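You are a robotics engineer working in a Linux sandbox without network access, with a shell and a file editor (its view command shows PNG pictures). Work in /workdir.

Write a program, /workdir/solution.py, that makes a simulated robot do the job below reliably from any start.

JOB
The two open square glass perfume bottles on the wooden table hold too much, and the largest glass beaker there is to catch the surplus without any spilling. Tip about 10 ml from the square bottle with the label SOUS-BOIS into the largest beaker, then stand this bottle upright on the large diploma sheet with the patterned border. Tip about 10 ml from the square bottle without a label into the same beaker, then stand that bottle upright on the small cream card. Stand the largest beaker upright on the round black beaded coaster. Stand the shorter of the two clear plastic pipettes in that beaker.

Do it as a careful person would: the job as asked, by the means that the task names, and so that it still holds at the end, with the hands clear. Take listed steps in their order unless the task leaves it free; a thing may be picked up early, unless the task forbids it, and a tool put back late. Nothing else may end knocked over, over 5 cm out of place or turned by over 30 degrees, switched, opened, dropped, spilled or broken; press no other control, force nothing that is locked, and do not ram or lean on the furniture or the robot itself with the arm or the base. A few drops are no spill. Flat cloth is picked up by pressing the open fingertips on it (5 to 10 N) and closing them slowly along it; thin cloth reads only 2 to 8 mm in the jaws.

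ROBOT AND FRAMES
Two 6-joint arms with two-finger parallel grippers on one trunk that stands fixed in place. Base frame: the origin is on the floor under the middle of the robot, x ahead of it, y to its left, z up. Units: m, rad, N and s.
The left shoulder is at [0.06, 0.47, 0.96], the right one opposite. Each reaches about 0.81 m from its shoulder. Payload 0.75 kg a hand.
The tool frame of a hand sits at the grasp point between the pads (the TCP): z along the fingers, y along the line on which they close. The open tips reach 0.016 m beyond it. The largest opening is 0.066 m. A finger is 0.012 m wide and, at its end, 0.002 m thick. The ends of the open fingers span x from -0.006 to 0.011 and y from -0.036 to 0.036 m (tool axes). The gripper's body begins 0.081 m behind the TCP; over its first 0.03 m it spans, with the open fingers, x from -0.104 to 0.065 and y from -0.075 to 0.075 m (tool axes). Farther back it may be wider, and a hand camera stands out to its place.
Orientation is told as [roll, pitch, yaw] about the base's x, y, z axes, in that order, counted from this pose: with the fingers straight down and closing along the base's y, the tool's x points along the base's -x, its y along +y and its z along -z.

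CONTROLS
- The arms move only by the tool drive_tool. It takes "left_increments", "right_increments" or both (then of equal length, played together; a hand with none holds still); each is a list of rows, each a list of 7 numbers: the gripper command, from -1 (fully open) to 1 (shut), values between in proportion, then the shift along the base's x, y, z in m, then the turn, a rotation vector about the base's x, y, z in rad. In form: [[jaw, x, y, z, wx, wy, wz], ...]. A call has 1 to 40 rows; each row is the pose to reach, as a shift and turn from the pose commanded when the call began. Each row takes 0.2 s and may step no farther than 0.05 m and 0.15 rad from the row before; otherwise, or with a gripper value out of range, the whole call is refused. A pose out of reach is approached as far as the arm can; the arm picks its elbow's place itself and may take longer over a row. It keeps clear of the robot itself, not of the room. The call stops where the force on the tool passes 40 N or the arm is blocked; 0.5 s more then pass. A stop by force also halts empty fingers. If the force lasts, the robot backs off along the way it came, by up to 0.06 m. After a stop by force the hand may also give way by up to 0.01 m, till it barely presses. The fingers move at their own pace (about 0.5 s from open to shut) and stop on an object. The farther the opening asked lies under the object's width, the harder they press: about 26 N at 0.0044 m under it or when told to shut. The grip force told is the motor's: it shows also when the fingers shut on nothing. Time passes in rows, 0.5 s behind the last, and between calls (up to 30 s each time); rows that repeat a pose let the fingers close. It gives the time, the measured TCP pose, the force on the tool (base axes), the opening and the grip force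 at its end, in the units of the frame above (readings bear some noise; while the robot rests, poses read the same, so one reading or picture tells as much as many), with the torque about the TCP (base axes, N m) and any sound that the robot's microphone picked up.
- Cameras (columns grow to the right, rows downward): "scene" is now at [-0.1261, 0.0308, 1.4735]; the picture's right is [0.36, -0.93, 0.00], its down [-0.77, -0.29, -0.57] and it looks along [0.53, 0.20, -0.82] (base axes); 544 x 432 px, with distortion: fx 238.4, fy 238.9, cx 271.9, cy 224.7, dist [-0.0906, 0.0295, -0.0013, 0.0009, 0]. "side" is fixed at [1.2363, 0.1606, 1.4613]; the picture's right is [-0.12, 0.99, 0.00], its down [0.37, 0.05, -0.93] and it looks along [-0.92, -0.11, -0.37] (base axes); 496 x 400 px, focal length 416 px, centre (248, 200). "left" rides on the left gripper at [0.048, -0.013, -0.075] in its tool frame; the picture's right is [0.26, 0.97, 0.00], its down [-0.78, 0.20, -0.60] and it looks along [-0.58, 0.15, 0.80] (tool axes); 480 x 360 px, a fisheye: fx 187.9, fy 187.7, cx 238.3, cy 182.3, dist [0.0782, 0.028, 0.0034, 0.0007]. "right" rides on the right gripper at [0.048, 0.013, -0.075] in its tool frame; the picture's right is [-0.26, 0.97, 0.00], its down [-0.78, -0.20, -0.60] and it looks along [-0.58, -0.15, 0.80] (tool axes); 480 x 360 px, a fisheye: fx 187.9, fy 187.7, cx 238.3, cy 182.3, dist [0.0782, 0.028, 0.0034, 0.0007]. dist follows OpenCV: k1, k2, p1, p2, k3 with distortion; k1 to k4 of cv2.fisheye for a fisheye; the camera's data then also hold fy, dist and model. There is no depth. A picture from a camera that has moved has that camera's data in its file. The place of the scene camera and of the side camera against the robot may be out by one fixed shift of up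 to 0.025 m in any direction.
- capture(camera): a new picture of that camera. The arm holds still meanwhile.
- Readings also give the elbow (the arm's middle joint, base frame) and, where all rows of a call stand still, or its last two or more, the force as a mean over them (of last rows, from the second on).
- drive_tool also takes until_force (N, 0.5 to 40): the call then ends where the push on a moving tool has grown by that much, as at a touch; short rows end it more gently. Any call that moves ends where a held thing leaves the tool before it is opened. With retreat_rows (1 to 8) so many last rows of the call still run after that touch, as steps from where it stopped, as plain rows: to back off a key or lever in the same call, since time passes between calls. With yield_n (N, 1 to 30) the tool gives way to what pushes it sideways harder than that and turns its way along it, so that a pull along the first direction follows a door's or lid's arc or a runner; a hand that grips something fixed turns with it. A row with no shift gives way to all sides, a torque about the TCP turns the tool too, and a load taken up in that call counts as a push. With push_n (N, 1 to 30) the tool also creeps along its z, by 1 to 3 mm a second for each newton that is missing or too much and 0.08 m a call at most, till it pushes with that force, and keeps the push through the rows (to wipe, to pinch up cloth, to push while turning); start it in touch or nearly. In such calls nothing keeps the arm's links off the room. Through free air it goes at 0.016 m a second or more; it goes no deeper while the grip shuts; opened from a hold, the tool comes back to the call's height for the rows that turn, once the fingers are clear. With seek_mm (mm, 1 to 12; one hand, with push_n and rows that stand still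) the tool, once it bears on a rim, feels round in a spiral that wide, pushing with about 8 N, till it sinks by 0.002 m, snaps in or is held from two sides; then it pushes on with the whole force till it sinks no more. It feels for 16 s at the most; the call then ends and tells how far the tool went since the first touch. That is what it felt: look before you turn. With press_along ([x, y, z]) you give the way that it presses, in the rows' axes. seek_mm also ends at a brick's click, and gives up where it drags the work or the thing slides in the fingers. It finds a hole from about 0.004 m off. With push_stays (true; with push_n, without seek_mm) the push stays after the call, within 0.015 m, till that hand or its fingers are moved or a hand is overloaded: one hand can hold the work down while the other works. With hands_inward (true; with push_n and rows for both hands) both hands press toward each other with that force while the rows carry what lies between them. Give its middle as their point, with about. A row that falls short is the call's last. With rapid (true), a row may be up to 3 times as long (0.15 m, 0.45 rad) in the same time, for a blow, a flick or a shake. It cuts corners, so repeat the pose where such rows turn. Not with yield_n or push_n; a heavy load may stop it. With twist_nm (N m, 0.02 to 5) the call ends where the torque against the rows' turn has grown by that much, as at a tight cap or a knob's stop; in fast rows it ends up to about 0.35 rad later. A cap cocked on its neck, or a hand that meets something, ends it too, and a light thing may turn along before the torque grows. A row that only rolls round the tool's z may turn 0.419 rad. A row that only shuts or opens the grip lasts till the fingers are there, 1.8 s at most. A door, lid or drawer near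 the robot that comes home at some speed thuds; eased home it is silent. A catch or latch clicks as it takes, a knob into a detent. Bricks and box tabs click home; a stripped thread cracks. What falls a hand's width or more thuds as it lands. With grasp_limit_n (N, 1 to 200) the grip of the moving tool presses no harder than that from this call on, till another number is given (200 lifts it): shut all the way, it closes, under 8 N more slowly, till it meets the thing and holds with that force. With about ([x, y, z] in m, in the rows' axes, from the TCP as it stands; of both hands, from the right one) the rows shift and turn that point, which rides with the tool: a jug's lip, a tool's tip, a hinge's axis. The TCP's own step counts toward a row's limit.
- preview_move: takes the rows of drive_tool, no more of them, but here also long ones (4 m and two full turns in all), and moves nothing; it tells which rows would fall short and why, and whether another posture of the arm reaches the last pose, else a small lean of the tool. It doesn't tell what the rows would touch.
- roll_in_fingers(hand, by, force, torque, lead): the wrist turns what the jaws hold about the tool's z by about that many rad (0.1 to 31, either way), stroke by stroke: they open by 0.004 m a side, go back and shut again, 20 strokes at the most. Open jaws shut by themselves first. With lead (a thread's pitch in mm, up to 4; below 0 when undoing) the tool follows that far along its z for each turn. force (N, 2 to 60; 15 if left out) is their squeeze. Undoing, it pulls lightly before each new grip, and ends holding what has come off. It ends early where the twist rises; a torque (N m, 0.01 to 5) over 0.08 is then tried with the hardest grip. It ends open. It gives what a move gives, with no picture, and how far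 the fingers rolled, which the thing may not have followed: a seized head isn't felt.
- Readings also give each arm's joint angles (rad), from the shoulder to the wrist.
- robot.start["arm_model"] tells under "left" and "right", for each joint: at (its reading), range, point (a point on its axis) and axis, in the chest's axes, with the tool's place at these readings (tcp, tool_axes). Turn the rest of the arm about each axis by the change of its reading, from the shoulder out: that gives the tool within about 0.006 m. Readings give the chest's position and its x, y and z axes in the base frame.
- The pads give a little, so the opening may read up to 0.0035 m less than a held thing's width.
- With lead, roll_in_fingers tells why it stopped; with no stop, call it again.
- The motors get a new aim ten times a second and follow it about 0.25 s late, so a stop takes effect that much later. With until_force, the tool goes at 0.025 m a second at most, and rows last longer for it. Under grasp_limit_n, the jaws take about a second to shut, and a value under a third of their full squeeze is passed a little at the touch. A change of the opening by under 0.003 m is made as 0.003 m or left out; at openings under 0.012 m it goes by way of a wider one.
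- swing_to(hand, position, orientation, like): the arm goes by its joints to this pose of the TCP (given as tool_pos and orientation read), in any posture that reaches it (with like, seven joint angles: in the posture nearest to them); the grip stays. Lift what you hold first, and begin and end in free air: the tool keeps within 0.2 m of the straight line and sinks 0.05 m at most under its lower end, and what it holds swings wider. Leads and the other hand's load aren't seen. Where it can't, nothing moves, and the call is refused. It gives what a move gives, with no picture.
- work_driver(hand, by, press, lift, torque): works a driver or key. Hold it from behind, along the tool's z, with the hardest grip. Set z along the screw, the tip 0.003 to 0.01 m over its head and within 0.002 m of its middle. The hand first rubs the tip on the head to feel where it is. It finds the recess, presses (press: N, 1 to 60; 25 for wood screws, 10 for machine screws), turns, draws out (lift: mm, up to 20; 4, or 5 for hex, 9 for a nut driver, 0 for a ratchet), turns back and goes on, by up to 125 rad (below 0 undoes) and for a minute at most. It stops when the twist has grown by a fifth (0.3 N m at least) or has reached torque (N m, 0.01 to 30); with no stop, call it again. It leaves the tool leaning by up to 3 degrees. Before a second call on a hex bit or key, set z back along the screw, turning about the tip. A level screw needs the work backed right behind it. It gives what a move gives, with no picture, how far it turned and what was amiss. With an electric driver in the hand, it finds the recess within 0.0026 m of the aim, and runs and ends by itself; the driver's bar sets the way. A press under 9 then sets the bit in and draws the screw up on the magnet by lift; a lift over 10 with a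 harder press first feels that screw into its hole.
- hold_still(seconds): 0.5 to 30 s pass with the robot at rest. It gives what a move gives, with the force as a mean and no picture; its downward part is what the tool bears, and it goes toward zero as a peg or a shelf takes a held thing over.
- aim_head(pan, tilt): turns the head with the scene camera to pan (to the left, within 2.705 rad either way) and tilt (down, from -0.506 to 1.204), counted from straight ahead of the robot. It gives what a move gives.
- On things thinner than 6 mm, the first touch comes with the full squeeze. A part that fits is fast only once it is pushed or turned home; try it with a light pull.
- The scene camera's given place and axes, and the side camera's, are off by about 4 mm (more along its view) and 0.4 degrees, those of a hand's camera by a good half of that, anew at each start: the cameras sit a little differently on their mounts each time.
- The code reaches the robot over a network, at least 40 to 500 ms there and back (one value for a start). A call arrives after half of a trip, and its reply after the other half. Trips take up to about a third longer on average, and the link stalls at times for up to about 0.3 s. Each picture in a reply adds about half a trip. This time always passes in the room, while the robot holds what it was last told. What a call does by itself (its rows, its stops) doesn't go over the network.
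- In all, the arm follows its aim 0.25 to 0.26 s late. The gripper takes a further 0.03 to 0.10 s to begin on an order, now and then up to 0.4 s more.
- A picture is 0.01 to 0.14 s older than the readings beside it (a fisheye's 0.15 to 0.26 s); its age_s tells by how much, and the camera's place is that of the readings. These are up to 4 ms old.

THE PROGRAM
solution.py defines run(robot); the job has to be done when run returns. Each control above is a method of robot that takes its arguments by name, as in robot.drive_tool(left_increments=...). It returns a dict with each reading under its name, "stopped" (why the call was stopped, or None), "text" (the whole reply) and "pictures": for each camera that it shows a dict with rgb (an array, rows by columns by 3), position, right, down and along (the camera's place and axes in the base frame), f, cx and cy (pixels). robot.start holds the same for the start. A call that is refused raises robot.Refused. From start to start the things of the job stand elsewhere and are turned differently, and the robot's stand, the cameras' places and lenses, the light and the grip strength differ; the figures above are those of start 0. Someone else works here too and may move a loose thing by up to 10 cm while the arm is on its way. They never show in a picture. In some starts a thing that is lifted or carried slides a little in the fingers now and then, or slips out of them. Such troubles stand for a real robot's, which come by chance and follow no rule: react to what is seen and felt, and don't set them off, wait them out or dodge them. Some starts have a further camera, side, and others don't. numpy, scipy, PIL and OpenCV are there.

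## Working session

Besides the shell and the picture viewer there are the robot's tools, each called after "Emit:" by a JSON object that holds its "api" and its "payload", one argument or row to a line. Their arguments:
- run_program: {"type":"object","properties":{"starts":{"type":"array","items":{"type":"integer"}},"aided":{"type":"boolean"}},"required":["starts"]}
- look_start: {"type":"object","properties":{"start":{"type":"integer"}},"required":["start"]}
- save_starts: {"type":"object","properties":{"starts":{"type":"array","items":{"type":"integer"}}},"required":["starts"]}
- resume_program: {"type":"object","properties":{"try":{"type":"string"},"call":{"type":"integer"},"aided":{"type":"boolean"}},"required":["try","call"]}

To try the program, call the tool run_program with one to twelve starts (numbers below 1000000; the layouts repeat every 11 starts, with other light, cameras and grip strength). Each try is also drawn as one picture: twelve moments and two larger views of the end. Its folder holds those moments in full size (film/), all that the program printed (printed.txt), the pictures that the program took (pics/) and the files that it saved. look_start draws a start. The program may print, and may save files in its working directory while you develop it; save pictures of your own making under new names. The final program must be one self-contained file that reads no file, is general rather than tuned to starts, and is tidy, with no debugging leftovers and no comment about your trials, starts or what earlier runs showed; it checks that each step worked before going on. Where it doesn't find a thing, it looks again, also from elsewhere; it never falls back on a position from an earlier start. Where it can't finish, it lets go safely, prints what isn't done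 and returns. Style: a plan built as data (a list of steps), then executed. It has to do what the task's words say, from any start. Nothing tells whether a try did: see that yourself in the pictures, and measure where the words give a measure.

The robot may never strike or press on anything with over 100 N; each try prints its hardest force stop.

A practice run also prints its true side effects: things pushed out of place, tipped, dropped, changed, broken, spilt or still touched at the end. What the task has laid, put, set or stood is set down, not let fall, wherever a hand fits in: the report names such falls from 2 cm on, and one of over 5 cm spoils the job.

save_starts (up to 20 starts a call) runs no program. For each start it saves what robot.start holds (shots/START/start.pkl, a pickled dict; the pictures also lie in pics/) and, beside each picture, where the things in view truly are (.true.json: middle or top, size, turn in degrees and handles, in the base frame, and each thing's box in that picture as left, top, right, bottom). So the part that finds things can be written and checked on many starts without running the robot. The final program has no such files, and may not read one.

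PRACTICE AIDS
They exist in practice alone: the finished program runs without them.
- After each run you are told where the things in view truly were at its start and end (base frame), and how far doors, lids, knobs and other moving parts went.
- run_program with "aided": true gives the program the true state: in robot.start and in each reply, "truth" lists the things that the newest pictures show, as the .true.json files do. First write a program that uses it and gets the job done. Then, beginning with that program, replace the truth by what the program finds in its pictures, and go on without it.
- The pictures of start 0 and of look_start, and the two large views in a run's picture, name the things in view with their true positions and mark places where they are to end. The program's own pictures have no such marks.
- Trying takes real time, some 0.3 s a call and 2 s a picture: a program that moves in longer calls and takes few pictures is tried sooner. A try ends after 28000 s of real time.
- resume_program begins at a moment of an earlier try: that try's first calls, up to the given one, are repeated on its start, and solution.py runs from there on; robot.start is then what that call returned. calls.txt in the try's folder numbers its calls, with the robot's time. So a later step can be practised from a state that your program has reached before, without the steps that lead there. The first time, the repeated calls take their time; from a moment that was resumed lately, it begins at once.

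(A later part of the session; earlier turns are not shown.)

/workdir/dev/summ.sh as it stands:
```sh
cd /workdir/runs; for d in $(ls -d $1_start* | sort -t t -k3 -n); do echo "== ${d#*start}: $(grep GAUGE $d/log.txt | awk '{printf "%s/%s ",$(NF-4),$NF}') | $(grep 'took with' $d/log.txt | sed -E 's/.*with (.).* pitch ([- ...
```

```bash
cd /workdir; ls; ls dev | head -100; wc -l src/*.py; bash dev/summ.sh 017 2>&1 | head -150
```

```text
dev
pics
runs
shots
solution.py
src
src_013
start0
view
__pycache__
build.py
cache
cam.py
common.py
ds.py
e1.py
e2.py
e3.py
e4.py
e5.py
edit.py
exp1.py
exp2.py
exp3.py
exp4.py
exp5.py
fake.py
held.py
held2.py
kin.py
kinsim.py
reg.py
sol.py
sol_013.py
sol_014.py
sol_017.py
summ.sh
t_avg.py
t_cal.py
t_cal2.py
t_det.py
t_face.py
t_face2.py
t_floor.py
t_fric.py
t_g1.py
t_g2.py
t_g3.py
t_g4.py
t_geo.py
t_h10.py
t_h6.py
t_h7.py
t_h8.py
t_h9.py
t_held.py
t_held2.py
t_held3.py
t_held4.py
t_held5.py
t_hull.py
t_k1.py
t_k2.py
t_k3.py
t_k4.py
t_lab.py
t_lab2.py
t_lab3.py
t_mod2.py
t_mod3.py
t_model.py
t_p1.py
t_p2.py
t_p3.py
t_plan.py
t_plan2.py
t_plan3.py
t_plan4.py
t_plan5.py
t_pres.py
t_prof.py
t_r1.py
t_raw.py
t_reg.py
t_reg2.py
t_s1.py
t_show.py
t_strip.py
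t_tune.py
t_tune2.py
t_v1.py
t_v2.py
t_z.py
vs.py
wrap.py
   20 src/p00_head.py
   78 src/p10_geom.py
   67 src/p20_arm.py
   77 src/p30_view.py
  159 src/p35_calib.py
  249 src/p40_things.py
  112 src/p42_held.py
  135 src/p45_hull.py
  105 src/p50_hand.py
  233 src/p60_bench.py
  133 src/p70_ways.py
  203 src/p80_skills.py
  131 src/p90_run.py
 1702 total
== 31: 32.2/0.0 23.6/8.6 32.8/0.0 22.6/10.3  | l60 l60 l59 r55 
   slid/fit 0.56 -1.2 -5. -0.1
== 35: 31.6/0.0 20.7/10.9 33.6/0.0 22.8/10.9  | r60 r45 r90 r65 
   slid/fit 0.41 2.3 0.9 -0.2
Setback: the plain bottle isn't where it was.
Setback: the beaker isn't where it was.
== 36: 32.2/0.0 21.9/10.3 37.3/0.0 27.0/10.3  | r35 r40 r80 r75 
Setback: the beaker isn't where it was.
== 38: 31.4/0.0 21.2/10.2 39.7/0.0 29.4/10.3  | l70 l70 l60 l55 
== 39: 32.1/0.0 22.7/9.4 37.2/0.0 25.9/11.3  | r40 r35 r90 r65 
Setback: the beaker isn't where it was.
== 41: 32.0/0.0 21.3/10.7 38.3/0.0 38.4/-0.1 28.3/10.0  | l65 l65 l60 r55 
[ 102 263 1040] find beaker
Setback: the beaker had to be looked for.
== 42: 32.1/0.0 23.9/8.2 22.7/9.4 37.0/0.0 28.7/8.2 28.6/8.4 27.8/9.2  | l65 l65 l65 l60 r55 
[ 39 103 502] find beaker
Setback: the plain bottle can't be tipped far enough.
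== 43: 32.5/0.0 23.5/9.0 36.3/0.0 26.5/9.9  | l60 l60 l60 r55 
== 46: 32.3/0.0 22.7/9.6 32.6/0.0 32.5/0.1 20.8/11.8  | r55 r45 r90 r65 
[ 109 330 1182] find beaker
Setback: the beaker had to be looked for.
== 52: 32.3/0.0 22.8/9.5 35.7/0.0 26.3/9.5  | l60 l60 l60 r55 
   slid/fit 0.58 -1.2 -4.5 -0.7
   slid/fit 0.56 4.4 -2.5 1.5
Setback: the labelled bottle has left the fingers.
== 53: 33.4/0.0 32.0/1.3 24.6/8.8 36.0/0.0 26.5/9.5  | l60 l60 l60 l60 r55 
   slid/fit 0.63 -1.3 -27.5 -0.4
Setback: the labelled bottle has slid too far in the fingers.
== 54: 32.1/0.0 23.2/8.9 33.0/0.0 33.9/-0.9 24.9/8.1 24.7/8.3 24.8/8.2 24.3/8.7  | l60 l60 l60 l60 r55 
   slid/fit 0.56 5.9 -5.8 3.
   slid/fit 0.62 -0.6 -33. 2.6
   slid/fit 0.52 9. -4.6 2.2
   slid/fit 0.51 4. -3.1 0.
Setback: the plain bottle has slid too far in the fingers.
```

```bash
cat /tmp/ks1.txt | grep -vE 'off [0-9]+ $' | head -60; wc -l /tmp/ks1.txt
```

```text
11 0 ('plain bottle', array([0.407, 0.289])) l:L60 p:L60 p:L60 b:L60 s:L55 ['e0.9/b35', 'e0.9/b35', 'e0.9/b35'] time 304 cpu 14 bend 0.82 carry 174 off 2 the plain bottle has slid too far in the fingers. 
11 3 ('card', array([ 0.473, -0.15 ])) l:R35 p:R35 p:R50 ['e1.0/b35', 'e1.0/b35', 'e1.0/b35'] time 207 cpu 14 bend 0.62 carry 119 off 0 the plain bottle has slid too far in the fingers. there is no place for the plain bottle. there is no place for the plain bottle. there is no place for the plain bottle. there is no place for the plai
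13 1 ('card', array([ 0.518, -0.055])) l:R45 l:R50 l:L45 p:L65 p:R45 b:R90 s:R65 ['e1.0/b35', 'e1.0/b35', 'e1.0/b35'] time 408 cpu 50 bend 0.78 carry 192 off 0 the labelled bottle has slid too far in the fingers. 
13 5 ('short pipette', array([0.458, 0.044])) l:L70 p:L70 p:L70 p:L70 p:L70 b:L60 ['e0.1/b35', 'e0.1/b35', 'e0.1/b35', 'e0.1/b35', 'e0.0/b35'] time 347 cpu 23 bend 0.48 carry 203 off 18 the plain bottle has slid too far in the fingers. the plain bottle can't be tipped far enough. the plain bottle can't be tipped far enough. no hand can take the short pipette. no hand can take the sho
13 7 ('card', array([ 0.481, -0.156])) l:L50 l:R35 p:R35 p:R50 ['e1.0/b35', 'e1.0/b35', 'e1.0/b35'] time 253 cpu 15 bend 0.57 carry 132 off 0 the plain bottle has slid too far in the fingers. there is no place for the plain bottle. there is no place for the plain bottle. there is no place for the plain bottle. there is no place for the plai
13 10 ('beaker', array([0.422, 0.004])) l:L65 p:L65 p:L65 b:L60 s:R55 ['e0.6/b35', 'e0.6/b35', 'e0.6/b35'] time 321 cpu 16 bend 0.71 carry 166 off 0 the plain bottle has slid too far in the fingers. 
14 0 ('beaker', array([0.529, 0.058]))  [] time 6 cpu 6 bend 9.00 carry 0 off 0 no hand can take the beaker. no hand can take the beaker. no hand can take the beaker. no hand can take the beaker. no hand can take the beaker. no hand can take the beaker. FAILED 2 
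15 5 ('card', array([0.604, 0.167])) l:L70 p:L70 p:R45 p:L40 b:L60 s:L55 ['e0.1/b35', 'e0.1/b35', 'e1.0/b0'] time 339 cpu 22 bend 0.51 carry 158 off 29 the plain bottle can't be tipped far enough. 
16 10 ('plain bottle', array([0.339, 0.27 ]))  [] time 3 cpu 1 bend 9.00 carry 0 off 0 no hand can take the labelled bottle. no hand can take the labelled bottle. no hand can take the labelled bottle. no hand can take the labelled bottle. no hand can take the labelled bottle. no hand ca
17 0 ('short pipette', array([ 0.425, -0.062])) l:L60 p:L60 p:L60 b:L60 s:R55 ['e0.9/b35', 'e0.9/b35', 'e0.9/b35'] time 328 cpu 27 bend 0.80 carry 189 off 2 the plain bottle has slid too far in the fingers. 
17 3 ('card', array([ 0.512, -0.133])) l:R35 l:R40 l:L45 p:R35 b:R80 s:R75 ['e1.0/b35', 'e1.0/b35', 'e1.0/b35'] time 350 cpu 23 bend 0.55 carry 174 off 0 the labelled bottle has slid too far in the fingers. 
17 7 ('plain bottle', array([0.433, 0.017])) l:R40 p:R40 p:R40 b:R90 s:R65 ['e1.0/b35', 'e1.0/b35', 'e1.0/b35'] time 338 cpu 24 bend 0.66 carry 179 off 0 the plain bottle has slid too far in the fingers. 
18 1 ('plain bottle', array([0.313, 0.061]))  [] time 7 cpu 1 bend 9.00 carry 0 off 0 no hand can take the labelled bottle. no hand can take the labelled bottle. no hand can take the labelled bottle. no hand can take the labelled bottle. no hand can take the labelled bottle. no hand ca
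18 5 ('plain bottle', array([0.423, 0.288]))  [] time 4 cpu 1 bend 9.00 carry 0 off 0 no hand can take the labelled bottle. no hand can take the labelled bottle. no hand can take the labelled bottle. no hand can take the labelled bottle. no hand can take the labelled bottle. no hand ca
19 2 ('plain bottle', array([ 0.432, -0.094])) l:L40 [] time 50 cpu 13 bend 0.72 carry 16 off 4 there is no place for the labelled bottle. there is no place for the labelled bottle. there is no place for the labelled bottle. there is no place for the labelled bottle. there is no place for the la
110 /tmp/ks1.txt
```

```bash
cd /workdir/src; cat p00_head.py p10_geom.py p20_arm.py p30_view.py p35_calib.py
```

```text
"""Decant two perfume bottles into a beaker, then put bottles, beaker and pipette in their places.

The hands first survey the table. Matching the wood grain between their pictures and the head's
gives the table's height and each arm's joint offsets. Things are then found by fitting their
outlines to several pictures, and the amount poured is read from the level in the held bottle.
"""
import heapq
import itertools
import math
from dataclasses import dataclass, replace

import cv2
import numpy as np
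from scipy.ndimage import gaussian_filter1d
from scipy.signal import fftconvolve
from scipy.spatial.transform import Rotation

SIDES = ("left", "right")
UP = np.array([0.0, 0.0, 1.0])
AZIMUTHS = np.radians(np.arange(0, 360, 15))


# ---------------------------------------------------------------- geometry

def rot(vector):
    return cv2.Rodrigues(np.asarray(vector, float))[0]


def about_y(angle):
    c, s = math.cos(angle), math.sin(angle)
    return np.array([[c, 0, s], [0, 1, 0], [-s, 0, c]])


def about_z(angle):
    c, s = math.cos(angle), math.sin(angle)
    return np.array([[c, -s, 0], [s, c, 0], [0, 0, 1]])


def rotvec(matrix):
    return Rotation.from_matrix(matrix).as_rotvec()


def unit(vector):
    return vector / np.linalg.norm(vector, axis=-1, keepdims=True)


def wrap(angle, period=2 * np.pi):
    return (angle + period / 2) % period - period / 2


def heading(angle):
    return np.array([np.cos(angle), np.sin(angle), 0.0])


def bearing(vector):
    return np.arctan2(vector[1], vector[0])


def blur(image, sigma):
    return cv2.GaussianBlur(image, (0, 0), sigma)


@dataclass(frozen=True)
class Pose:
    """A rigid frame: its origin p and its axes as the columns of R."""
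    p: np.ndarray
    R: np.ndarray

    def __matmul__(self, other):
        return Pose(self.p + self.R @ other.p, self.R @ other.R)

    def inverse(self):
        return Pose(-self.R.T @ self.p, self.R.T)

    def apply(self, points):
        return np.asarray(points) @ self.R.T + self.p

    def shifted(self, shift):
        return Pose(self.p + shift, self.R)

    def backed(self, distance):
        return self.shifted(-distance * self.R[:, 2])

    def nudged(self, step):
        """Shifted by step[:3] and turned about its origin by step[3:], in the outer axes."""
        return Pose(self.p + step[:3], rot(step[3:6]) @ self.R)

    def offset_from(self, other):
        return np.r_[self.p - other.p, rotvec(self.R @ other.R.T)]


def small_pose(step):
    return Pose(np.array(step[:3], float), rot(step[3:6]))


def hand_axes(azimuth, pitch):
    """Tool axes for fingers that point along azimuth, pitch below level, and close sideways."""
    return about_z(azimuth) @ about_y(pitch + np.pi / 2)


# ---------------------------------------------------------------- arms

class Kinematics:
    """A six-joint arm with a spherical wrist, with the offsets of its joints and of its camera."""

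    def __init__(self, start, side):
        model = start["arm_model"][side]
        used = [i for i, axis in enumerate(model["axis"]) if np.any(axis)]
        point, axis, at = (np.array(model[key], float)[used] for key in ("point", "axis", "at"))
        upper, fore, tool = point[2] - point[1], point[4] - point[2], np.array(model["tcp"]) - point[4]
        self.shoulder = point[1] + start["chest position"]
        self.upper, self.fore, self.tool = (float(np.linalg.norm(link)) for link in (upper, fore, tool))
        sign = np.sign([axis[0] @ UP, 1, 1, axis[3] @ fore, 1, axis[5] @ tool])
        self.crook = np.arctan2(upper @ heading(sign[0] * at[0]), upper[2]) - at[1]
        self.low, self.high = np.sort(np.array(model["range"])[used] * sign[:, None]).T
        self.mount = told_pose(start, side).inverse() @ picture_pose(start["pictures"][side])
        self.offsets, self.mount_error = np.zeros(6), np.zeros(6)

    def chain(self, q):
        """The elbow's place and the tool's pose at the joint angles q."""
        waist = about_z(q[0])
        elbow = self.shoulder + self.upper * waist @ about_y(q[1] + self.crook)[:, 2]
        forearm = waist @ about_y(q[1] + q[2])
        axes = forearm @ about_z(q[3]) @ about_y(q[4]) @ about_z(q[5])
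        return elbow, Pose(elbow + self.fore * forearm[:, 2] + self.tool * axes[:, 2], axes)

    def forward(self, q):
        return self.chain(q)[1]

    def inverse(self, pose):
        """The joint angles with the elbow up and the wrist bent forward, or None out of reach."""
        x, y, z = pose.p - self.tool * pose.R[:, 2] - self.shoulder
        cosine = (x * x + y * y + z * z - self.upper ** 2 - self.fore ** 2) / (2 * self.upper * self.fore)
        if abs(cosine) >= 1:
            return None
        bend, waist = math.acos(cosine), math.atan2(y, x)
        lean = (math.atan2(math.hypot(x, y), z)
                - math.atan2(self.fore * math.sin(bend), self.upper + self.fore * cosine))
        m = (about_z(waist) @ about_y(lean + bend)).T @ pose.R
        return np.array([waist, lean - self.crook, bend + self.crook, math.atan2(m[1, 2], m[0, 2]),
                         math.atan2(math.hypot(m[0, 2], m[1, 2]), m[2, 2]), math.atan2(m[2, 1], -m[2, 0])])

    def comfort(self, q):
        """How far, in rad, the joints are from their ends, a straight elbow and a straight wrist."""
        return min((q - self.low).min(), (self.high - q).min(), (q[2] - self.crook - 0.4) / 2, q[4] - 0.15,
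                   2.1 - abs(q[3]))

    def lens(self, error=None):
        """The camera's true pose on the tool."""
        return small_pose(self.mount_error if error is None else error) @ self.mount

    def camera(self, readings, errors=None):
        """The camera's true pose at these joint readings."""
        errors = np.r_[self.offsets, self.mount_error] if errors is None else errors
        return self.forward(readings + errors[:6]) @ self.lens(errors[6:])


def picture_pose(picture):
    u, _, vt = np.linalg.svd(np.c_[picture["right"], picture["down"], picture["along"]])
    return Pose(np.array(picture["position"], float), u @ vt)


def told_pose(reply, side):
    axes = Rotation.from_euler("xyz", reply[side + "_orientation"]).as_matrix() @ hand_axes(0, np.pi / 2)
    return Pose(np.array(reply[side + "_tool_pos"], float), axes)


# ---------------------------------------------------------------- pictures

class View:
    """One picture, its lens and the best known pose of its camera."""

    def __init__(self, picture, arm=None):
        self.rgb, self.arm = np.ascontiguousarray(picture["rgb"]), arm
        self.told = self.pose = picture_pose(picture)
        if arm:
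            self.readings = arm.inverse(self.told @ arm.mount.inverse())
            self.pose = arm.camera(self.readings)
        self.focal = [float(picture["f"]), float(picture.get("fy", picture["f"]))]
        self.centre = [float(picture["cx"]), float(picture["cy"])]
        self.dist = [float(k) for k in picture.get("dist", [0] * 5)]
        self.fisheye = picture.get("model") == "fisheye"
        self.channels = np.log(self.rgb.astype(np.float32) + 8)
        self.light, self.pale = self.channels.mean(-1), self.channels[..., 2] - self.channels[..., 0]
        self.free = np.pad(np.ones(np.subtract(self.light.shape, 4), np.uint8), 2)
        if self.fisheye:
            rows, columns = np.indices(self.light.shape)
            self.free[np.hypot(columns - self.centre[0], rows - self.centre[1]) > 0.48 * columns.shape[1]] = 0

    def pixels(self, local):
        x, y, z = np.moveaxis(local, -1, 0)
        k = self.dist
        if self.fisheye:
            r = np.hypot(x, y) + 1e-9
            t = np.minimum(np.arctan2(r, z), 1.45)
            s = t * t
            gain = t * (1 + s * (k[0] + s * (k[1] + s * (k[2] + s * k[3])))) / r
            x, y = x * gain, y * gain
        else:
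            x, y = x / np.maximum(z, 1e-3), y / np.maximum(z, 1e-3)
            s = np.minimum(x * x + y * y, 4)
            gain = 1 + s * (k[0] + s * (k[1] + s * k[4]))
            x, y = (x * gain + 2 * k[2] * x * y + k[3] * (s + 2 * x * x),
                    y * gain + 2 * k[3] * x * y + k[2] * (s + 2 * y * y))
        return np.stack([x * self.focal[0] + self.centre[0], y * self.focal[1] + self.centre[1]], -1)

    def local(self, points):
        points = np.asarray(points)
        return (points - self.pose.p.astype(points.dtype)) @ self.pose.R.astype(points.dtype)

    def project(self, points):
        return self.pixels(self.local(points)).astype(np.float32)

    def footprint(self, points, height):
        """The size on the level plane at this height that one pixel covers at the points."""
        x, y, z = np.moveaxis(points - self.pose.p.astype(np.float32), -1, 0)
        return (x * x + y * y + z * z) ** 0.75 / (self.focal[0] * max(float(self.pose.p[2] - height), 1e-3) ** 0.5)

    def hide(self, corners):
        """Mark what the convex body with these corners covers as unseen."""
        pairs = np.array(list(itertools.combinations(corners, 2)))
        edges = np.linspace(pairs[:, 0], pairs[:, 1], 9).reshape(-1, 3)
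        cv2.fillConvexPoly(self.free, cv2.convexHull(np.int32(self.project(edges))), 0)


def sample(image, pixels, method=cv2.INTER_LINEAR):
    """Values of an image at an array of pixel positions, zero outside."""
    flat = np.asarray(pixels, np.float32).reshape(-1, 2)
    padded = np.pad(flat, ((0, -len(flat) % 512), (0, 0))).reshape(-1, 512, 2)
    values = cv2.remap(image, padded, None, method)
    return values.reshape(-1, *image.shape[2:])[:len(flat)].reshape(pixels.shape[:-1] + image.shape[2:])


def level_grid(low, high, z, step):
    x, y = np.meshgrid(np.arange(low[0], high[0], step), np.arange(low[1], high[1], step), indexing="ij")
    return np.stack([x, y, np.full_like(x, z)], -1).astype(np.float32)


def hit_level(pose, rays, z):
    """Where rays, given in a camera's axes, meet the level plane at height z."""
    rays = rays @ pose.R.T
    return pose.p[:2] + rays[..., :2] * (z - pose.p[2]) / np.minimum(rays[..., 2:], -1e-3)


# ---------------------------------------------------------------- locating cameras by the table's grain

class GrainMap:
    """The pattern of the table's top as seen from above, against which cameras are located."""
    STEP, HALF = 0.002, 12

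    def __init__(self, low, high, z, views):
        self.low, self.high, self.z, self.grid = low, high, z, level_grid(low, high, z, self.STEP / 2)
        total = squares = weights = np.zeros(self.grid.shape[:2], np.float32)
        for view in views:
            grain, seen, footprint = self.grain(view, 0.8)
            weight = seen / np.maximum(footprint * 500, 0.5) ** 2
            total, squares, weights = total + weight * grain, squares + (weight * grain) ** 2, weights + weight
        self.pattern = blur(total / (weights + 1e-6), 0.9)[::2, ::2]
        self.known = weights[::2, ::2] > 0
        self.agreement = (blur(total ** 2, 8) / (blur(squares, 8) + 1e-6))[::2, ::2]

    def grain(self, view, fine):
        red, blue = np.float32(view.rgb[..., 0]), view.rgb[..., 2]
        usable = np.uint8((red > 70) & (red > 0.9 * blue) & (blue < 245))
        usable = cv2.morphologyEx(usable, cv2.MORPH_CLOSE, np.ones((3, 3), np.uint8))
        usable = cv2.erode(usable, np.ones((5, 5), np.uint8)) & view.free
        pixels, footprint = view.project(self.grid), view.footprint(self.grid, self.z)
        seen = np.float32(sample(usable, pixels, cv2.INTER_NEAREST) * (footprint < 0.008))
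        light, cover = sample(view.light, pixels, cv2.INTER_CUBIC), blur(seen, 5) + 1e-4
        detail = blur((light - blur(light * seen, 5) / cover) * seen, fine)
        contrast = np.sqrt(blur(detail ** 2, 5) / cover + 0.008 ** 2)
        return np.tanh(0.7 * detail / contrast) * seen, seen, footprint

    def correlate(self, view, reach, stride):
        """For patches of the view: their places, and how well the map matches them at each shift."""
        grain, seen, _ = self.grain(view, 1.2)
        half, size = self.HALF, 2 * self.HALF + 1
        cover = cv2.blur(seen[::2, ::2] * self.known, (size, size))
        i, j = stride * np.array(np.nonzero(cover[half:-half:stride, half:-half:stride] > 0.7))
        places = self.grid[2 * (i + half), 2 * (j + half)].astype(float)
        if not len(places):
            return places, []

        def windows(image, width):
            return np.lib.stride_tricks.sliding_window_view(image, (width, width))[i, j]

        pattern, patches = np.pad(self.pattern, reach), windows(grain[::2, ::2], size)
        energy = cv2.boxFilter(pattern ** 2, -1, (size, size), normalize=False)[half:, half:] + 10
        match = fftconvolve(windows(pattern, size + 2 * reach), patches[:, ::-1, ::-1], "valid", axes=(1, 2))
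        norm = windows(energy, 2 * reach + 1) * (np.sum(patches ** 2, (1, 2), keepdims=True) + 1)
        return places, match / np.sqrt(norm)

    def search_turn(self, view, reach=40):
        """Turn the view's camera, by up to 10 degrees about each axis, to where most patches agree."""
        steps = np.radians(np.arange(-10, 10.1, 2 / 3))
        turns = Rotation.from_rotvec(list(itertools.product(steps, steps, steps[::2]))).as_matrix()
        rows, votes, eye = np.float32(turns.transpose(1, 2, 0)), np.zeros(len(turns)), np.float32(view.pose.p)
        for place, score in zip(*self.correlate(view, reach, 18)):
            score = cv2.dilate(np.maximum(score, 0) ** 2, np.ones((3, 3), np.uint8))
            ray = np.float32(place) - eye
            turned = ray @ rows
            shift = (turned[:2] * (ray[2] / np.minimum(turned[2], -1e-3)) - ray[:2, None]) / self.STEP
            i, j = np.clip(shift + (reach + 1.5), 0, 2 * reach + 2).astype(int)
            votes += np.pad(score - score.mean(), 1)[i, j]
        if votes.any():
            view.pose = Pose(view.pose.p, turns[votes.argmax()] @ view.pose.R)

    def matches(self, view, reach):
        """Places on the map, the view's rays that show them, and a weight matrix for each."""
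        found = []
        for place, score in zip(*self.correlate(view, reach, 10)):
            i, j = divmod(int(score.argmax()), len(score))
            if score[i, j] < 0.35 or min(i, j) < 1 or max(i, j) >= 2 * reach:
                continue
            n = score[i - 1:i + 2, j - 1:j + 2].astype(float)
            mixed = (n[0, 2] + n[2, 0] - n[0, 0] - n[2, 2]) / 4
            bend = np.array([[2 * n[1, 1] - n[0, 1] - n[2, 1], mixed], [mixed, 2 * n[1, 1] - n[1, 0] - n[1, 2]]])
            if bend[0, 0] > 0 and np.linalg.det(bend) > 0.005 * np.trace(bend):
                peak = np.clip(np.linalg.solve(bend, [n[2, 1] - n[0, 1], n[1, 2] - n[1, 0]]) / 2, -1, 1)
                weight = np.linalg.cholesky(bend * n[1, 1] / (1.1 - n[1, 1])).T / 0.0005
                found.append((place[:2], place - np.r_[peak + [i - reach, j - reach], 0] * self.STEP, weight))
        if len(found) < 15:
            return None
        places, seen, weights = (np.array(column) for column in zip(*found))
        return places, view.local(seen), weights

    def locate(self, view, reach, shift, turn):
        """Refine the view's pose, believed good to shift and turn; gives the matches that agree."""
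        matched = self.matches(view, reach)
        if matched is None:
            return None
        places, rays, weights = matched

        def misfit(step):
            return np.einsum("nij,nj->ni", weights, hit_level(view.pose.nudged(step), rays, self.z) - places)

        step = robust_fit(misfit, np.repeat([shift, turn], 3), (2 * reach, reach, 3, 2, 1, 1))
        agree = np.linalg.norm(misfit(step), axis=1) < 1.5
        if agree.sum() < max(15, 0.3 * len(rays)):
            return None
        view.pose = view.pose.nudged(step)
        return places[agree], rays[agree], weights[agree]


def robust_fit(misfit, spread, scales, x=None):
    """Gauss-Newton with a prior of this spread about zero; rows beyond each round's scale fade out."""
    x = np.zeros(len(spread)) if x is None else x
    for scale in scales:
        rows = misfit(x)
        slope = np.stack([misfit(x + step) - rows for step in np.diag(spread * 1e-3)], -1) * 1e3
        weight = 1 / (1 + np.sum(rows ** 2, 1) / scale ** 2)
        slope, rows = (slope * weight[:, None, None]).reshape(-1, len(x)), (rows * weight[:, None]).ravel()
        x = x - spread * np.linalg.solve(slope.T @ slope + np.eye(len(x)), slope.T @ rows + x / spread)
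    return x


def calibrate(arms, head, views, low, high, z):
    """Fit the table's height, the head camera's pose and the arms' errors so that all views agree.

    Gives the map of the table, and the least share of an arm's views that then match it.
    """
    spread = np.r_[0.03, [0.015] * 3, [0.007] * 3,
                   np.tile([0.025, 0.003, 0.003, 0.05, 0.05, 0.05] + [0.0023] * 3 + [0.004] * 3, len(arms))]

    def errors(x, arm):
        return x[7:].reshape(-1, 12)[arms.index(arm)]

    def camera(x, view):
        return view.arm.camera(view.readings, errors(x, view.arm)) if view.arm else view.told.nudged(x[1:7])

    grain, x = GrainMap(low, high, z, [head]), np.zeros(len(spread))
    for view in [head, *views]:
        view.pose = view.told
    for view in views:
        grain.search_turn(view)
        grain.locate(view, 6, 0.015, 0.03)
    for scales in (100, 30, 10, 3, 1, 0.7), (2, 1, 0.7):
        matched = {view: grain.locate(view, 4, 0.004, 0.008) for view in [head, *views]}
        matched = {view: matches for view, matches in matched.items() if matches}
        if any(sum(view.arm is arm for view in matched) < 3 for arm in arms):
            return grain, 0
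        places = np.concatenate([places for places, _, _ in matched.values()])
        weights = np.concatenate([weights * min(1, 5 / len(weights) ** 0.5) for _, _, weights in matched.values()])
        cell = np.unique(places, axis=0, return_inverse=True)[1].ravel()
        trust = np.sum(weights ** 2, (1, 2))

        def misfit(x):
            hits = np.concatenate([hit_level(camera(x, view), matches[1], z + x[0])
                                   for view, matches in matched.items()])
            middle = np.transpose([np.bincount(cell, trust * axis) / np.bincount(cell, trust) for axis in hits.T])
            return np.einsum("nij,nj->ni", weights, hits - middle[cell])

        x = robust_fit(misfit, spread, scales, x)
        for view in [head, *views]:
            view.pose = camera(x, view)
        grain = GrainMap(low, high, z + x[0], matched)
    for arm in arms:
        arm.offsets, arm.mount_error = np.split(errors(x, arm), 2)
    located = [view for view in views if grain.locate(view, 3, 0.001, 0.002)]
    share = min(np.mean([view in located for view in views if view.arm is arm]) for arm in arms)
    return GrainMap(low, high, grain.z, [head, *located]), share
```

```bash
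cd /workdir/src; cat p40_things.py p42_held.py
```

```text
# ---------------------------------------------------------------- finding things

def rounded_box(length, width, radius):
    turn = np.linspace(0, 2 * np.pi, 72, endpoint=False) + np.pi / 72
    return (np.sign(np.cos(turn)) * (length / 2 - radius) + 1j * np.sign(np.sin(turn)) * (width / 2 - radius)
            + radius * np.exp(1j * turn))


def spouted_rim(radius, spout):
    turn = np.linspace(-np.pi, np.pi, 72, endpoint=False)
    return (radius + spout * np.exp(-(turn / 0.3) ** 2)) * np.exp(1j * turn)


def dropper(length, bulb_length, bulb, stem):
    """The outline of a pipette whose tip points along x."""
    along = np.array([0, 0.005, bulb_length - 0.006, bulb_length + 0.004, 0.72 * length, length]) - length / 2
    side = along - 0.5j * np.array([0.4 * bulb, bulb, bulb, stem, stem, 0.003])
    return np.r_[side, side[::-1].conj()]


@dataclass(frozen=True, eq=False)
class Shape:
    """A kind of thing: its outline from above, the height at which that shows, and its looks.

    Outlines are polygons of complex numbers. A dark or pale thing stands out from the wood,
    glass only shows lines. The outline repeats itself after a turn by period. A fit under least
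    isn't believed. What is stood on or in the thing rests at the height floor.
    """
    outline: np.ndarray
    level: float
    height: float
    looks: str
    period: float
    least: float
    floor: float = 0.001

    def edge(self, count=72):
        """Evenly spaced points of the outline and their outward normals."""
        closed = np.r_[self.outline, self.outline[:1]]
        length = np.r_[0, np.cumsum(np.abs(np.diff(closed)))]
        points = np.interp(np.linspace(0, length[-1], 2 * count + 1), length, closed)
        tangent = np.diff(points[::2])
        return points[1::2], -1j * tangent / np.abs(tangent)

    def block(self):
        """Half the length, half the width and the corners' radius of a prism that holds the thing."""
        half = np.abs(self.outline.real).max() + 0.001, np.abs(self.outline.imag).max() + 0.001
        reach = np.abs(self.outline).max() + 0.001
        return *half, min(min(half), (np.hypot(*half) - reach) / (np.sqrt(2) - 1))

    def body(self):
        """Points on the thing's surface, in its own frame."""
        ring = self.edge(16)[0] * 1.03
        return np.array([[p.real, p.imag, z] for z in np.linspace(0, self.level + 0.003, 4) for p in ring]
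                        + [[0, 0, self.height]])


BOTTLE = Shape(rounded_box(0.056, 0.033, 0.005), 0.054, 0.071, "glass", np.pi, 0.24)
BEAKER = Shape(spouted_rim(0.0357, 0.004), 0.095, 0.095, "glass", 2 * np.pi, 0.22, 0.003)
COASTER = Shape(rounded_box(0.125, 0.125, 0.0625), 0.011, 0.021, "dark", 0.01, 0.45, 0.007)
DIPLOMA = Shape(rounded_box(0.205, 0.147, 0.001), 0.001, 0.001, "pale", np.pi, 0.5)
CARD = Shape(rounded_box(0.09, 0.055, 0.001), 0.001, 0.001, "pale", np.pi, 0.5)
SHORT_PIPETTE = Shape(dropper(0.156, 0.043, 0.014, 0.009), 0.005, 0.013, "pale", 2 * np.pi, 0.42)
LONG_PIPETTE = Shape(dropper(0.299, 0.055, 0.02, 0.011), 0.007, 0.02, "pale", 2 * np.pi, 0.42)


def edge_field(views, grid, step, looks):
    """The mean edge direction, as a complex number, that the views show on a level grid."""
    total, weights = 0, 0
    for view in views:
        pixels, footprint = view.project(grid), view.footprint(grid, float(grid[0, 0, 2]))
        image = blur(view.pale if looks == "pale" else view.light, max(0.6, 0.4 * step / footprint.min()))
        slope = np.gradient(sample(image, pixels, cv2.INTER_CUBIC))
        grain = np.maximum(footprint, step)
        edge = (slope[0] + 1j * slope[1]) * grain / step
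        edge = edge / np.hypot(np.abs(edge), 0.035)
        weight = sample(view.free, pixels, cv2.INTER_NEAREST) / np.maximum(grain * 1000, 1) ** 2
        total = total + weight * {"dark": edge, "pale": -edge, "glass": edge ** 2}[looks]
        weights = weights + weight
    mean = np.complex64(total / (weights + 0.01))
    return blur(np.dstack([mean.real, mean.imag]), max(0.7, 0.0008 / step))


def match_outline(shape, views, low, high, z, step, turns, strict=0.4):
    """Over a grid of places from low to high: how well the shape fits at best, and at which turn.

    The weakest sixth of the outline gets the weight strict, so that a stray line or corner fits badly.
    """
    points, normals = shape.edge()
    margin = int(np.abs(points).max() / step) + 2
    grid = level_grid(low - margin * step, high + margin * step, z + shape.level, step)
    real, imaginary = cv2.split(edge_field(views, grid, step, shape.looks))
    places = grid[margin:-margin, margin:-margin]
    rows, columns = places.shape[:2]
    best, best_turn = np.full((rows, columns), -1.0), np.zeros((rows, columns))
    for turn in turns:
        spin, parts = np.exp(1j * turn), np.zeros((6, rows, columns), np.float32)
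        wanted = (normals * spin) ** (2 if shape.looks == "glass" else 1) * 6 / len(points)
        for n, (point, normal) in enumerate(zip(points * spin / step + margin * (1 + 1j), wanted.tolist())):
            i, j = round(point.real), round(point.imag)
            parts[6 * n // len(points)] += (normal.real * real[i:i + rows, j:j + columns]
                                            + normal.imag * imaginary[i:i + rows, j:j + columns])
        fit = (1 - strict) * parts.mean(0) + strict * parts.min(0)
        best_turn[fit > best] = turn
        best = np.maximum(best, fit)
    return places[..., :2].astype(float), best, best_turn


def detect(shape, views, low, high, z, count=1):
    """The places of the shape between low and high, best first, as pairs of fit and pose."""
    size = np.abs(shape.outline).max()
    places, fits, turns = match_outline(shape, views, low, high, z, 0.002, np.arange(0, shape.period, 0.004 / size))
    found = []
    for _ in range(count):
        at = np.unravel_index(fits.argmax(), fits.shape)
        fits[np.linalg.norm(places - places[at], axis=-1) < size] = -1
        found.append(refine(shape, views, standing(places[at], z, turns[at])))
    return sorted(found, key=lambda entry: -entry[0])


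def refine(shape, views, pose, reach=0.003, strict=0.4):
    spread = np.linspace(-1, 1, 11) * 1.5 * reach / np.abs(shape.outline).max()
    places, fits, turns = match_outline(shape, views, pose.p[:2] - reach, pose.p[:2] + reach, pose.p[2], 0.0005,
                                        bearing(pose.R[:, 0]) + spread, strict)
    at = np.unravel_index(fits.argmax(), fits.shape)
    return fits[at], standing(places[at], pose.p[2], turns[at])


def presence(shape, views, pose):
    """The fit at this pose of as much of the outline as the views show, and that share of it."""
    edge = shape.edge()[0]
    points = pose.apply(np.c_[edge.real, edge.imag, np.full(len(edge), shape.level)])
    share = np.max([sample(view.free, view.project(points), cv2.INTER_NEAREST) for view in views], 0).mean()
    return refine(shape, views, pose, strict=0)[0] / max(share, 0.1), share


def standing(place, z, turn):
    return Pose(np.array([place[0], place[1], z]), about_z(turn))


def guess_coaster(head):
    """The coaster's pose, at the height that suits its size in the head's picture, or None."""
    low, high, guesses = np.array([0.1, -0.9]), np.array([0.9, 0.9]), []
    for z in np.arange(0.5, head.pose.p[2] - 0.3, 0.0125):
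        places, fits, _ = match_outline(COASTER, [head], low, high, z, 0.005, [0])
        guesses.append(refine(COASTER, [head], standing(places.reshape(-1, 2)[fits.argmax()], z, 0)))
    fit, pose = max(guesses, key=lambda guess: guess[0])
    return pose if fit > COASTER.least else None


@dataclass(frozen=True, eq=False)
class Grip:
    """How a kind of thing is taken.

    holds pairs each tool pose in the thing's frame with how well it is liked. The fingers come in
    from back with this opening, press with this force and must then read a gap within width. The
    thing is carried at most at this tilt.
    """
    holds: list
    back: float
    opening: float
    force: float
    width: tuple
    tilt: float


def body_holds():
    """Grips on a bottle's broad faces, with the fingers along its x and as low as lets the camera see its floor."""
    return [(Pose(np.interp(pitch, (0.6, 1.0), (0.038, 0.031)) * UP, hand_axes(0, pitch)), -0.6 * abs(pitch - 0.9))
            for pitch in np.radians(np.arange(35, 71, 5))]


def wall_holds():
    """Pinches on the beaker's wall, away from the spout."""
    return [(Pose(0.0345 * heading(side) + 0.081 * UP, hand_axes(side + way, pitch)), 0.6 * (pitch - np.pi / 2))
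            for side in np.radians(np.arange(60, 301, 20)) for way in (-np.pi / 2, np.pi / 2)
            for pitch in np.radians((90, 80, 70, 60))]


def bulb_holds():
    return [(Pose(np.array([-0.057, 0, 0.001 + 0.016 * np.sin(pitch) + 0.006 * abs(np.cos(pitch))]),
                  hand_axes(end, pitch)), -0.3 * abs(pitch - 1.2))
            for end in (0, np.pi) for pitch in np.radians(np.arange(45, 136, 10))]


GRIPS = {BOTTLE: Grip(body_holds(), 0.065, 0.052, 200, (0.029, 0.038), 1.1),
         BEAKER: Grip(wall_holds(), 0.055, 0.036, 200, (0.0008, 0.012), 0.45),
         SHORT_PIPETTE: Grip(bulb_holds(), 0.055, 0.04, 12, (0.003, 0.016), np.pi)}


@dataclass(eq=False)
class Thing:
    """A thing of the job. Its pose lies in the middle of its foot, where it stands or last stood.

    filled is how many ml it held before anything was poured from it.
    """
    name: str
    shape: Shape
    pose: Pose = None
    filled: float = None

    @property
    def grip(self):
        return GRIPS[self.shape]

    @property
    def upright(self):
        return self.pose.R[2, 2] > 0.95

    def block(self):
        """The place, turn, half sizes, corner radius and top of an upright prism that holds the thing."""
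        points = self.pose.apply(self.shape.body())
        if self.upright:
            return *self.pose.p[:2], bearing(self.pose.R[:, 0]), *self.shape.block(), points[:, 2].max()
        radius = np.linalg.norm((points - self.pose.p)[:, :2], axis=1).max()
        return *self.pose.p[:2], 0, radius, radius, radius, points[:, 2].max()

    def inset(self, points):
        """How far these points lie inside the thing's footprint."""
        local = np.abs(self.pose.inverse().apply(points))
        length, width, corner = self.shape.block()
        x, y = local[..., 0] - length + corner, local[..., 1] - width + corner
        return corner - np.where((x > 0) & (y > 0), np.hypot(x, y), np.maximum(x, y))


def label_likeness(view, bottle, side):
    """How like three lines of print on a label the view shows this broad face of a bottle."""
    step = 0.0005
    up, along = np.mgrid[-0.0135:0.0136:step, -0.021:0.0211:step]
    face = bottle.apply(np.stack([along, np.full_like(up, side * 0.0172), 0.029 + up], -1))
    ink = sum(shade * (np.abs(up - middle) < height / 2) * (np.abs(along) < length / 2) for middle, height, length, shade
              in ((0.0078, 0.002, 0.019, 0.5), (0.0006, 0.0035, 0.027, 1), (-0.0066, 0.002, 0.022, 1)))
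    shown = blur(sample(view.light, view.project(face), cv2.INTER_CUBIC), 1.2)
    return cv2.matchTemplate(shown, -blur(np.float32(ink), 1.7)[7:-7, 10:-10], cv2.TM_CCOEFF_NORMED).max()


def shows_pipette(view, beaker):
    """Whether a bright streak leads from the foot of the beaker's wall out over the opposite rim."""
    blue = blur(view.channels[..., 2], 1.0)
    for azimuth, skew in itertools.product(np.radians(np.arange(0, 360, 4)), np.linspace(-0.4, 0.4, 7)):
        tip, rim = BEAKER.floor * UP - 0.032 * heading(azimuth + skew), BEAKER.height * UP + 0.03 * heading(azimuth)
        line = beaker.p + tip + np.linspace(0.3, 1.35, 30)[:, None] * (rim - tip)
        aside = 0.011 * unit(np.cross(rim - tip, line - view.pose.p))
        left, middle, right = sample(blue, view.project([line - aside, line, line + aside]))
        if np.median(middle - np.maximum(left, right)) > 0.25:
            return True
    return False


# ---------------------------------------------------------------- reading a held bottle

def squircle(length, width, power, z, turns=np.linspace(0, 2 * np.pi, 64, endpoint=False)):
    """A level ring with these half axes: an ellipse at the power 2, the squarer the higher that is."""
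    c, s = np.cos(turns), np.sin(turns)
    radius = (np.abs(c / length) ** power + np.abs(s / width) ** power) ** (-1 / power)
    return np.c_[radius * c, radius * s, np.full(len(turns), z)]


def silhouette(cloud, eye, count):
    """Evenly spaced points of a convex body's outline as the eye sees it."""
    local = eye.inverse().apply(cloud)
    loop = cloud[cv2.convexHull(np.float32(local[:, :2] / local[:, 2:]), returnPoints=False).ravel()]
    loop = np.r_[loop, loop[:1]]
    length = np.r_[0, np.cumsum(np.linalg.norm(np.diff(unit(loop - eye.p), axis=0), axis=1))]
    return np.transpose([np.interp(np.linspace(0, length[-1], count, endpoint=False), length, axis) for axis in loop.T])


def climb(score, spread):
    """The best score near zero and where it is, by a shrinking cloud of samples."""
    random = np.random.default_rng(0)
    cloud = random.normal(size=(200, len(spread))) * spread
    for _ in range(7):
        best = cloud[np.argsort(-score(cloud))[:25]]
        cloud = best.mean(0) + random.normal(size=(200, 25)) @ (best - best.mean(0)) / 4.5
    return score(cloud[:1])[0], best.mean(0)


class HeldBottle:
    """A bottle in several pictures of the hand that holds it: how it lies in the fingers, and what is in it."""
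    FLOOR, CAVITY = 0.0095, np.array([0.054, 0.029, 0.0445])
    MIDDLE = 0.035 * UP
    BODY = np.concatenate([squircle(0.0285 - inset, 0.0172 - inset, 7, z)
                           for inset, z in ((0.0007, 0), (0, 0.0007), (0, 0.0546), (0.001, 0.0556))]
                          + [squircle(0.009, 0.009, 2, 0.0588)])
    COLLAR = np.concatenate([squircle(0.0096, 0.0096, 2, z) for z in (0.0669, 0.071)])
    CREASES = [squircle(0.0285 - inset, 0.0172 - inset, 7, z, np.pi + np.linspace(-0.43, 0.43, count))
               for inset, z, count in ((0.0005, FLOOR, 24), (0.001, 0.0537, 20), (0, 0.0552, 10))]

    def __init__(self, views, lens):
        self.views, self.lens, edges = views, lens, []
        for view in views:
            down, right = np.gradient(blur(view.channels, 0.8), axis=(0, 1))
            edge = np.mean((right + 1j * down) ** 2, -1)
            edges.append(np.dstack([edge.real, edge.imag]) / (np.abs(edge)[..., None] + 0.03 ** 2))
        self.edges = np.float32(np.mean(edges, 0))

    def moved(self, hold, step):
        """The hold after the bottle has shifted and turned about its middle by this step."""
        return Pose(-self.MIDDLE, np.eye(3)).inverse() @ small_pose(step).inverse() @ hold.shifted(-self.MIDDLE)

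    def scorer(self, hold, softness):
        """A function that tells for many steps from this hold how well the bottle's lines fit the edges.

        Edges in a halo round the bottle count against it.
        """
        eye, pixels, edges = hold @ self.lens, self.views[0].pixels, blur(self.edges, softness)
        whole = np.r_[self.BODY, self.COLLAR] - self.MIDDLE
        halo = [silhouette(self.MIDDLE + whole * (1 + gap / whole.max(0)), eye, 50) for gap in (0.002, 0.004)]
        lines = [silhouette(self.BODY, eye, 110), silhouette(self.COLLAR, eye, 44), *self.CREASES]
        own, other = sum(map(len, lines)), sum(map(len, halo))
        along = np.concatenate([np.gradient(pixels(eye.inverse().apply(line)) @ [1, 1j]) for line in lines + halo])
        wanted = (along / np.abs(along)) ** 2 * np.repeat([-1, 1], [own, other]) / own
        points = np.concatenate(lines + halo) - self.MIDDLE

        def score(steps):
            places = points @ Rotation.from_rotvec(-steps[:, 3:]).as_matrix() + self.MIDDLE + steps[:, None, :3]
            shown = sample(edges, pixels(np.float32(eye.inverse().apply(places))))
            return shown[..., 0] @ wanted.real + shown[..., 1] @ wanted.imag
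        return score

    def polish(self, hold, spread, stiffness):
        score = self.scorer(hold, 0.8)
        fit, step = climb(lambda steps: score(steps) - (steps / spread) ** 2 @ stiffness, spread)
        return fit, self.moved(hold, step)

    def search(self, hold):
        """The best fit and its hold among those that the bottle can slide to from this one."""
        steps = np.array([[x / 1000, 0, z / 1000, 0, pitch, 0] for x in np.arange(-15, 31, 1.5)
                          for z in range(-42, 9) for pitch in np.radians(np.arange(-14, 15, 2))])
        fits, options = np.concatenate(list(map(self.scorer(hold, 1.5), np.array_split(steps, 50)))), []
        for _ in range(6):
            step = steps[fits.argmax()]
            fits[np.linalg.norm((steps - step) / [0.004, 1, 0.003, 1, 0.08, 1], axis=1) < 1] = -1
            options.append(self.polish(self.moved(hold, step), np.array([1.5, 0.5, 1, 5, 25, 8]) / 1000,
                                       np.array([0, 1, 0, 1, 0, 1]) * 0.002))
        return max(options, key=lambda option: option[0])

    def hold(self, believed):
        """The fit and the hold that the pictures show: near the believed one, unless the bottle has clearly slid."""
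        near = self.polish(believed, np.array([1.2, 1, 0.7, 8, 5, 12]) / 1000, np.full(6, 0.004))
        far = self.search(near[1])
        if far[0] < near[0] + 0.08:
            return near
        return max(far, self.search(far[1]), key=lambda option: option[0])

    def shore(self, view, hold):
        """Where along the tilted bottle's floor the liquid begins: there it turns darker and greener."""
        along, across = np.mgrid[-0.026:0.016:0.0002, -0.008:0.0081:0.0005]
        points = np.stack([along, across, np.full_like(along, self.FLOOR)], -1)
        shown = sample(view.channels, view.pixels((hold @ self.lens).inverse().apply(points)), cv2.INTER_CUBIC)
        green, dark = (np.mean(shown @ weights, 1) for weights in ([-0.6, 1, -0.4], [-0.3, -0.5, -0.2]))
        wide, sharp = gaussian_filter1d(green, 8, order=1), gaussian_filter1d(dark + 3 * green, 2.5, order=1)
        return along[np.argmax(np.maximum(wide, 0) ** 2 * sharp), 0]

    def millilitres(self, view, hold):
        axes = (view.pose @ (hold @ self.lens).inverse()).R
        length, width, height = self.CAVITY
        depths = length / 2 - 0.001 - self.shore(view, hold) + np.linspace(0, height, 50) * axes[2, 2] / axes[2, 0]
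        return 1e6 * width * height * np.clip(depths, 0, length).mean()
```

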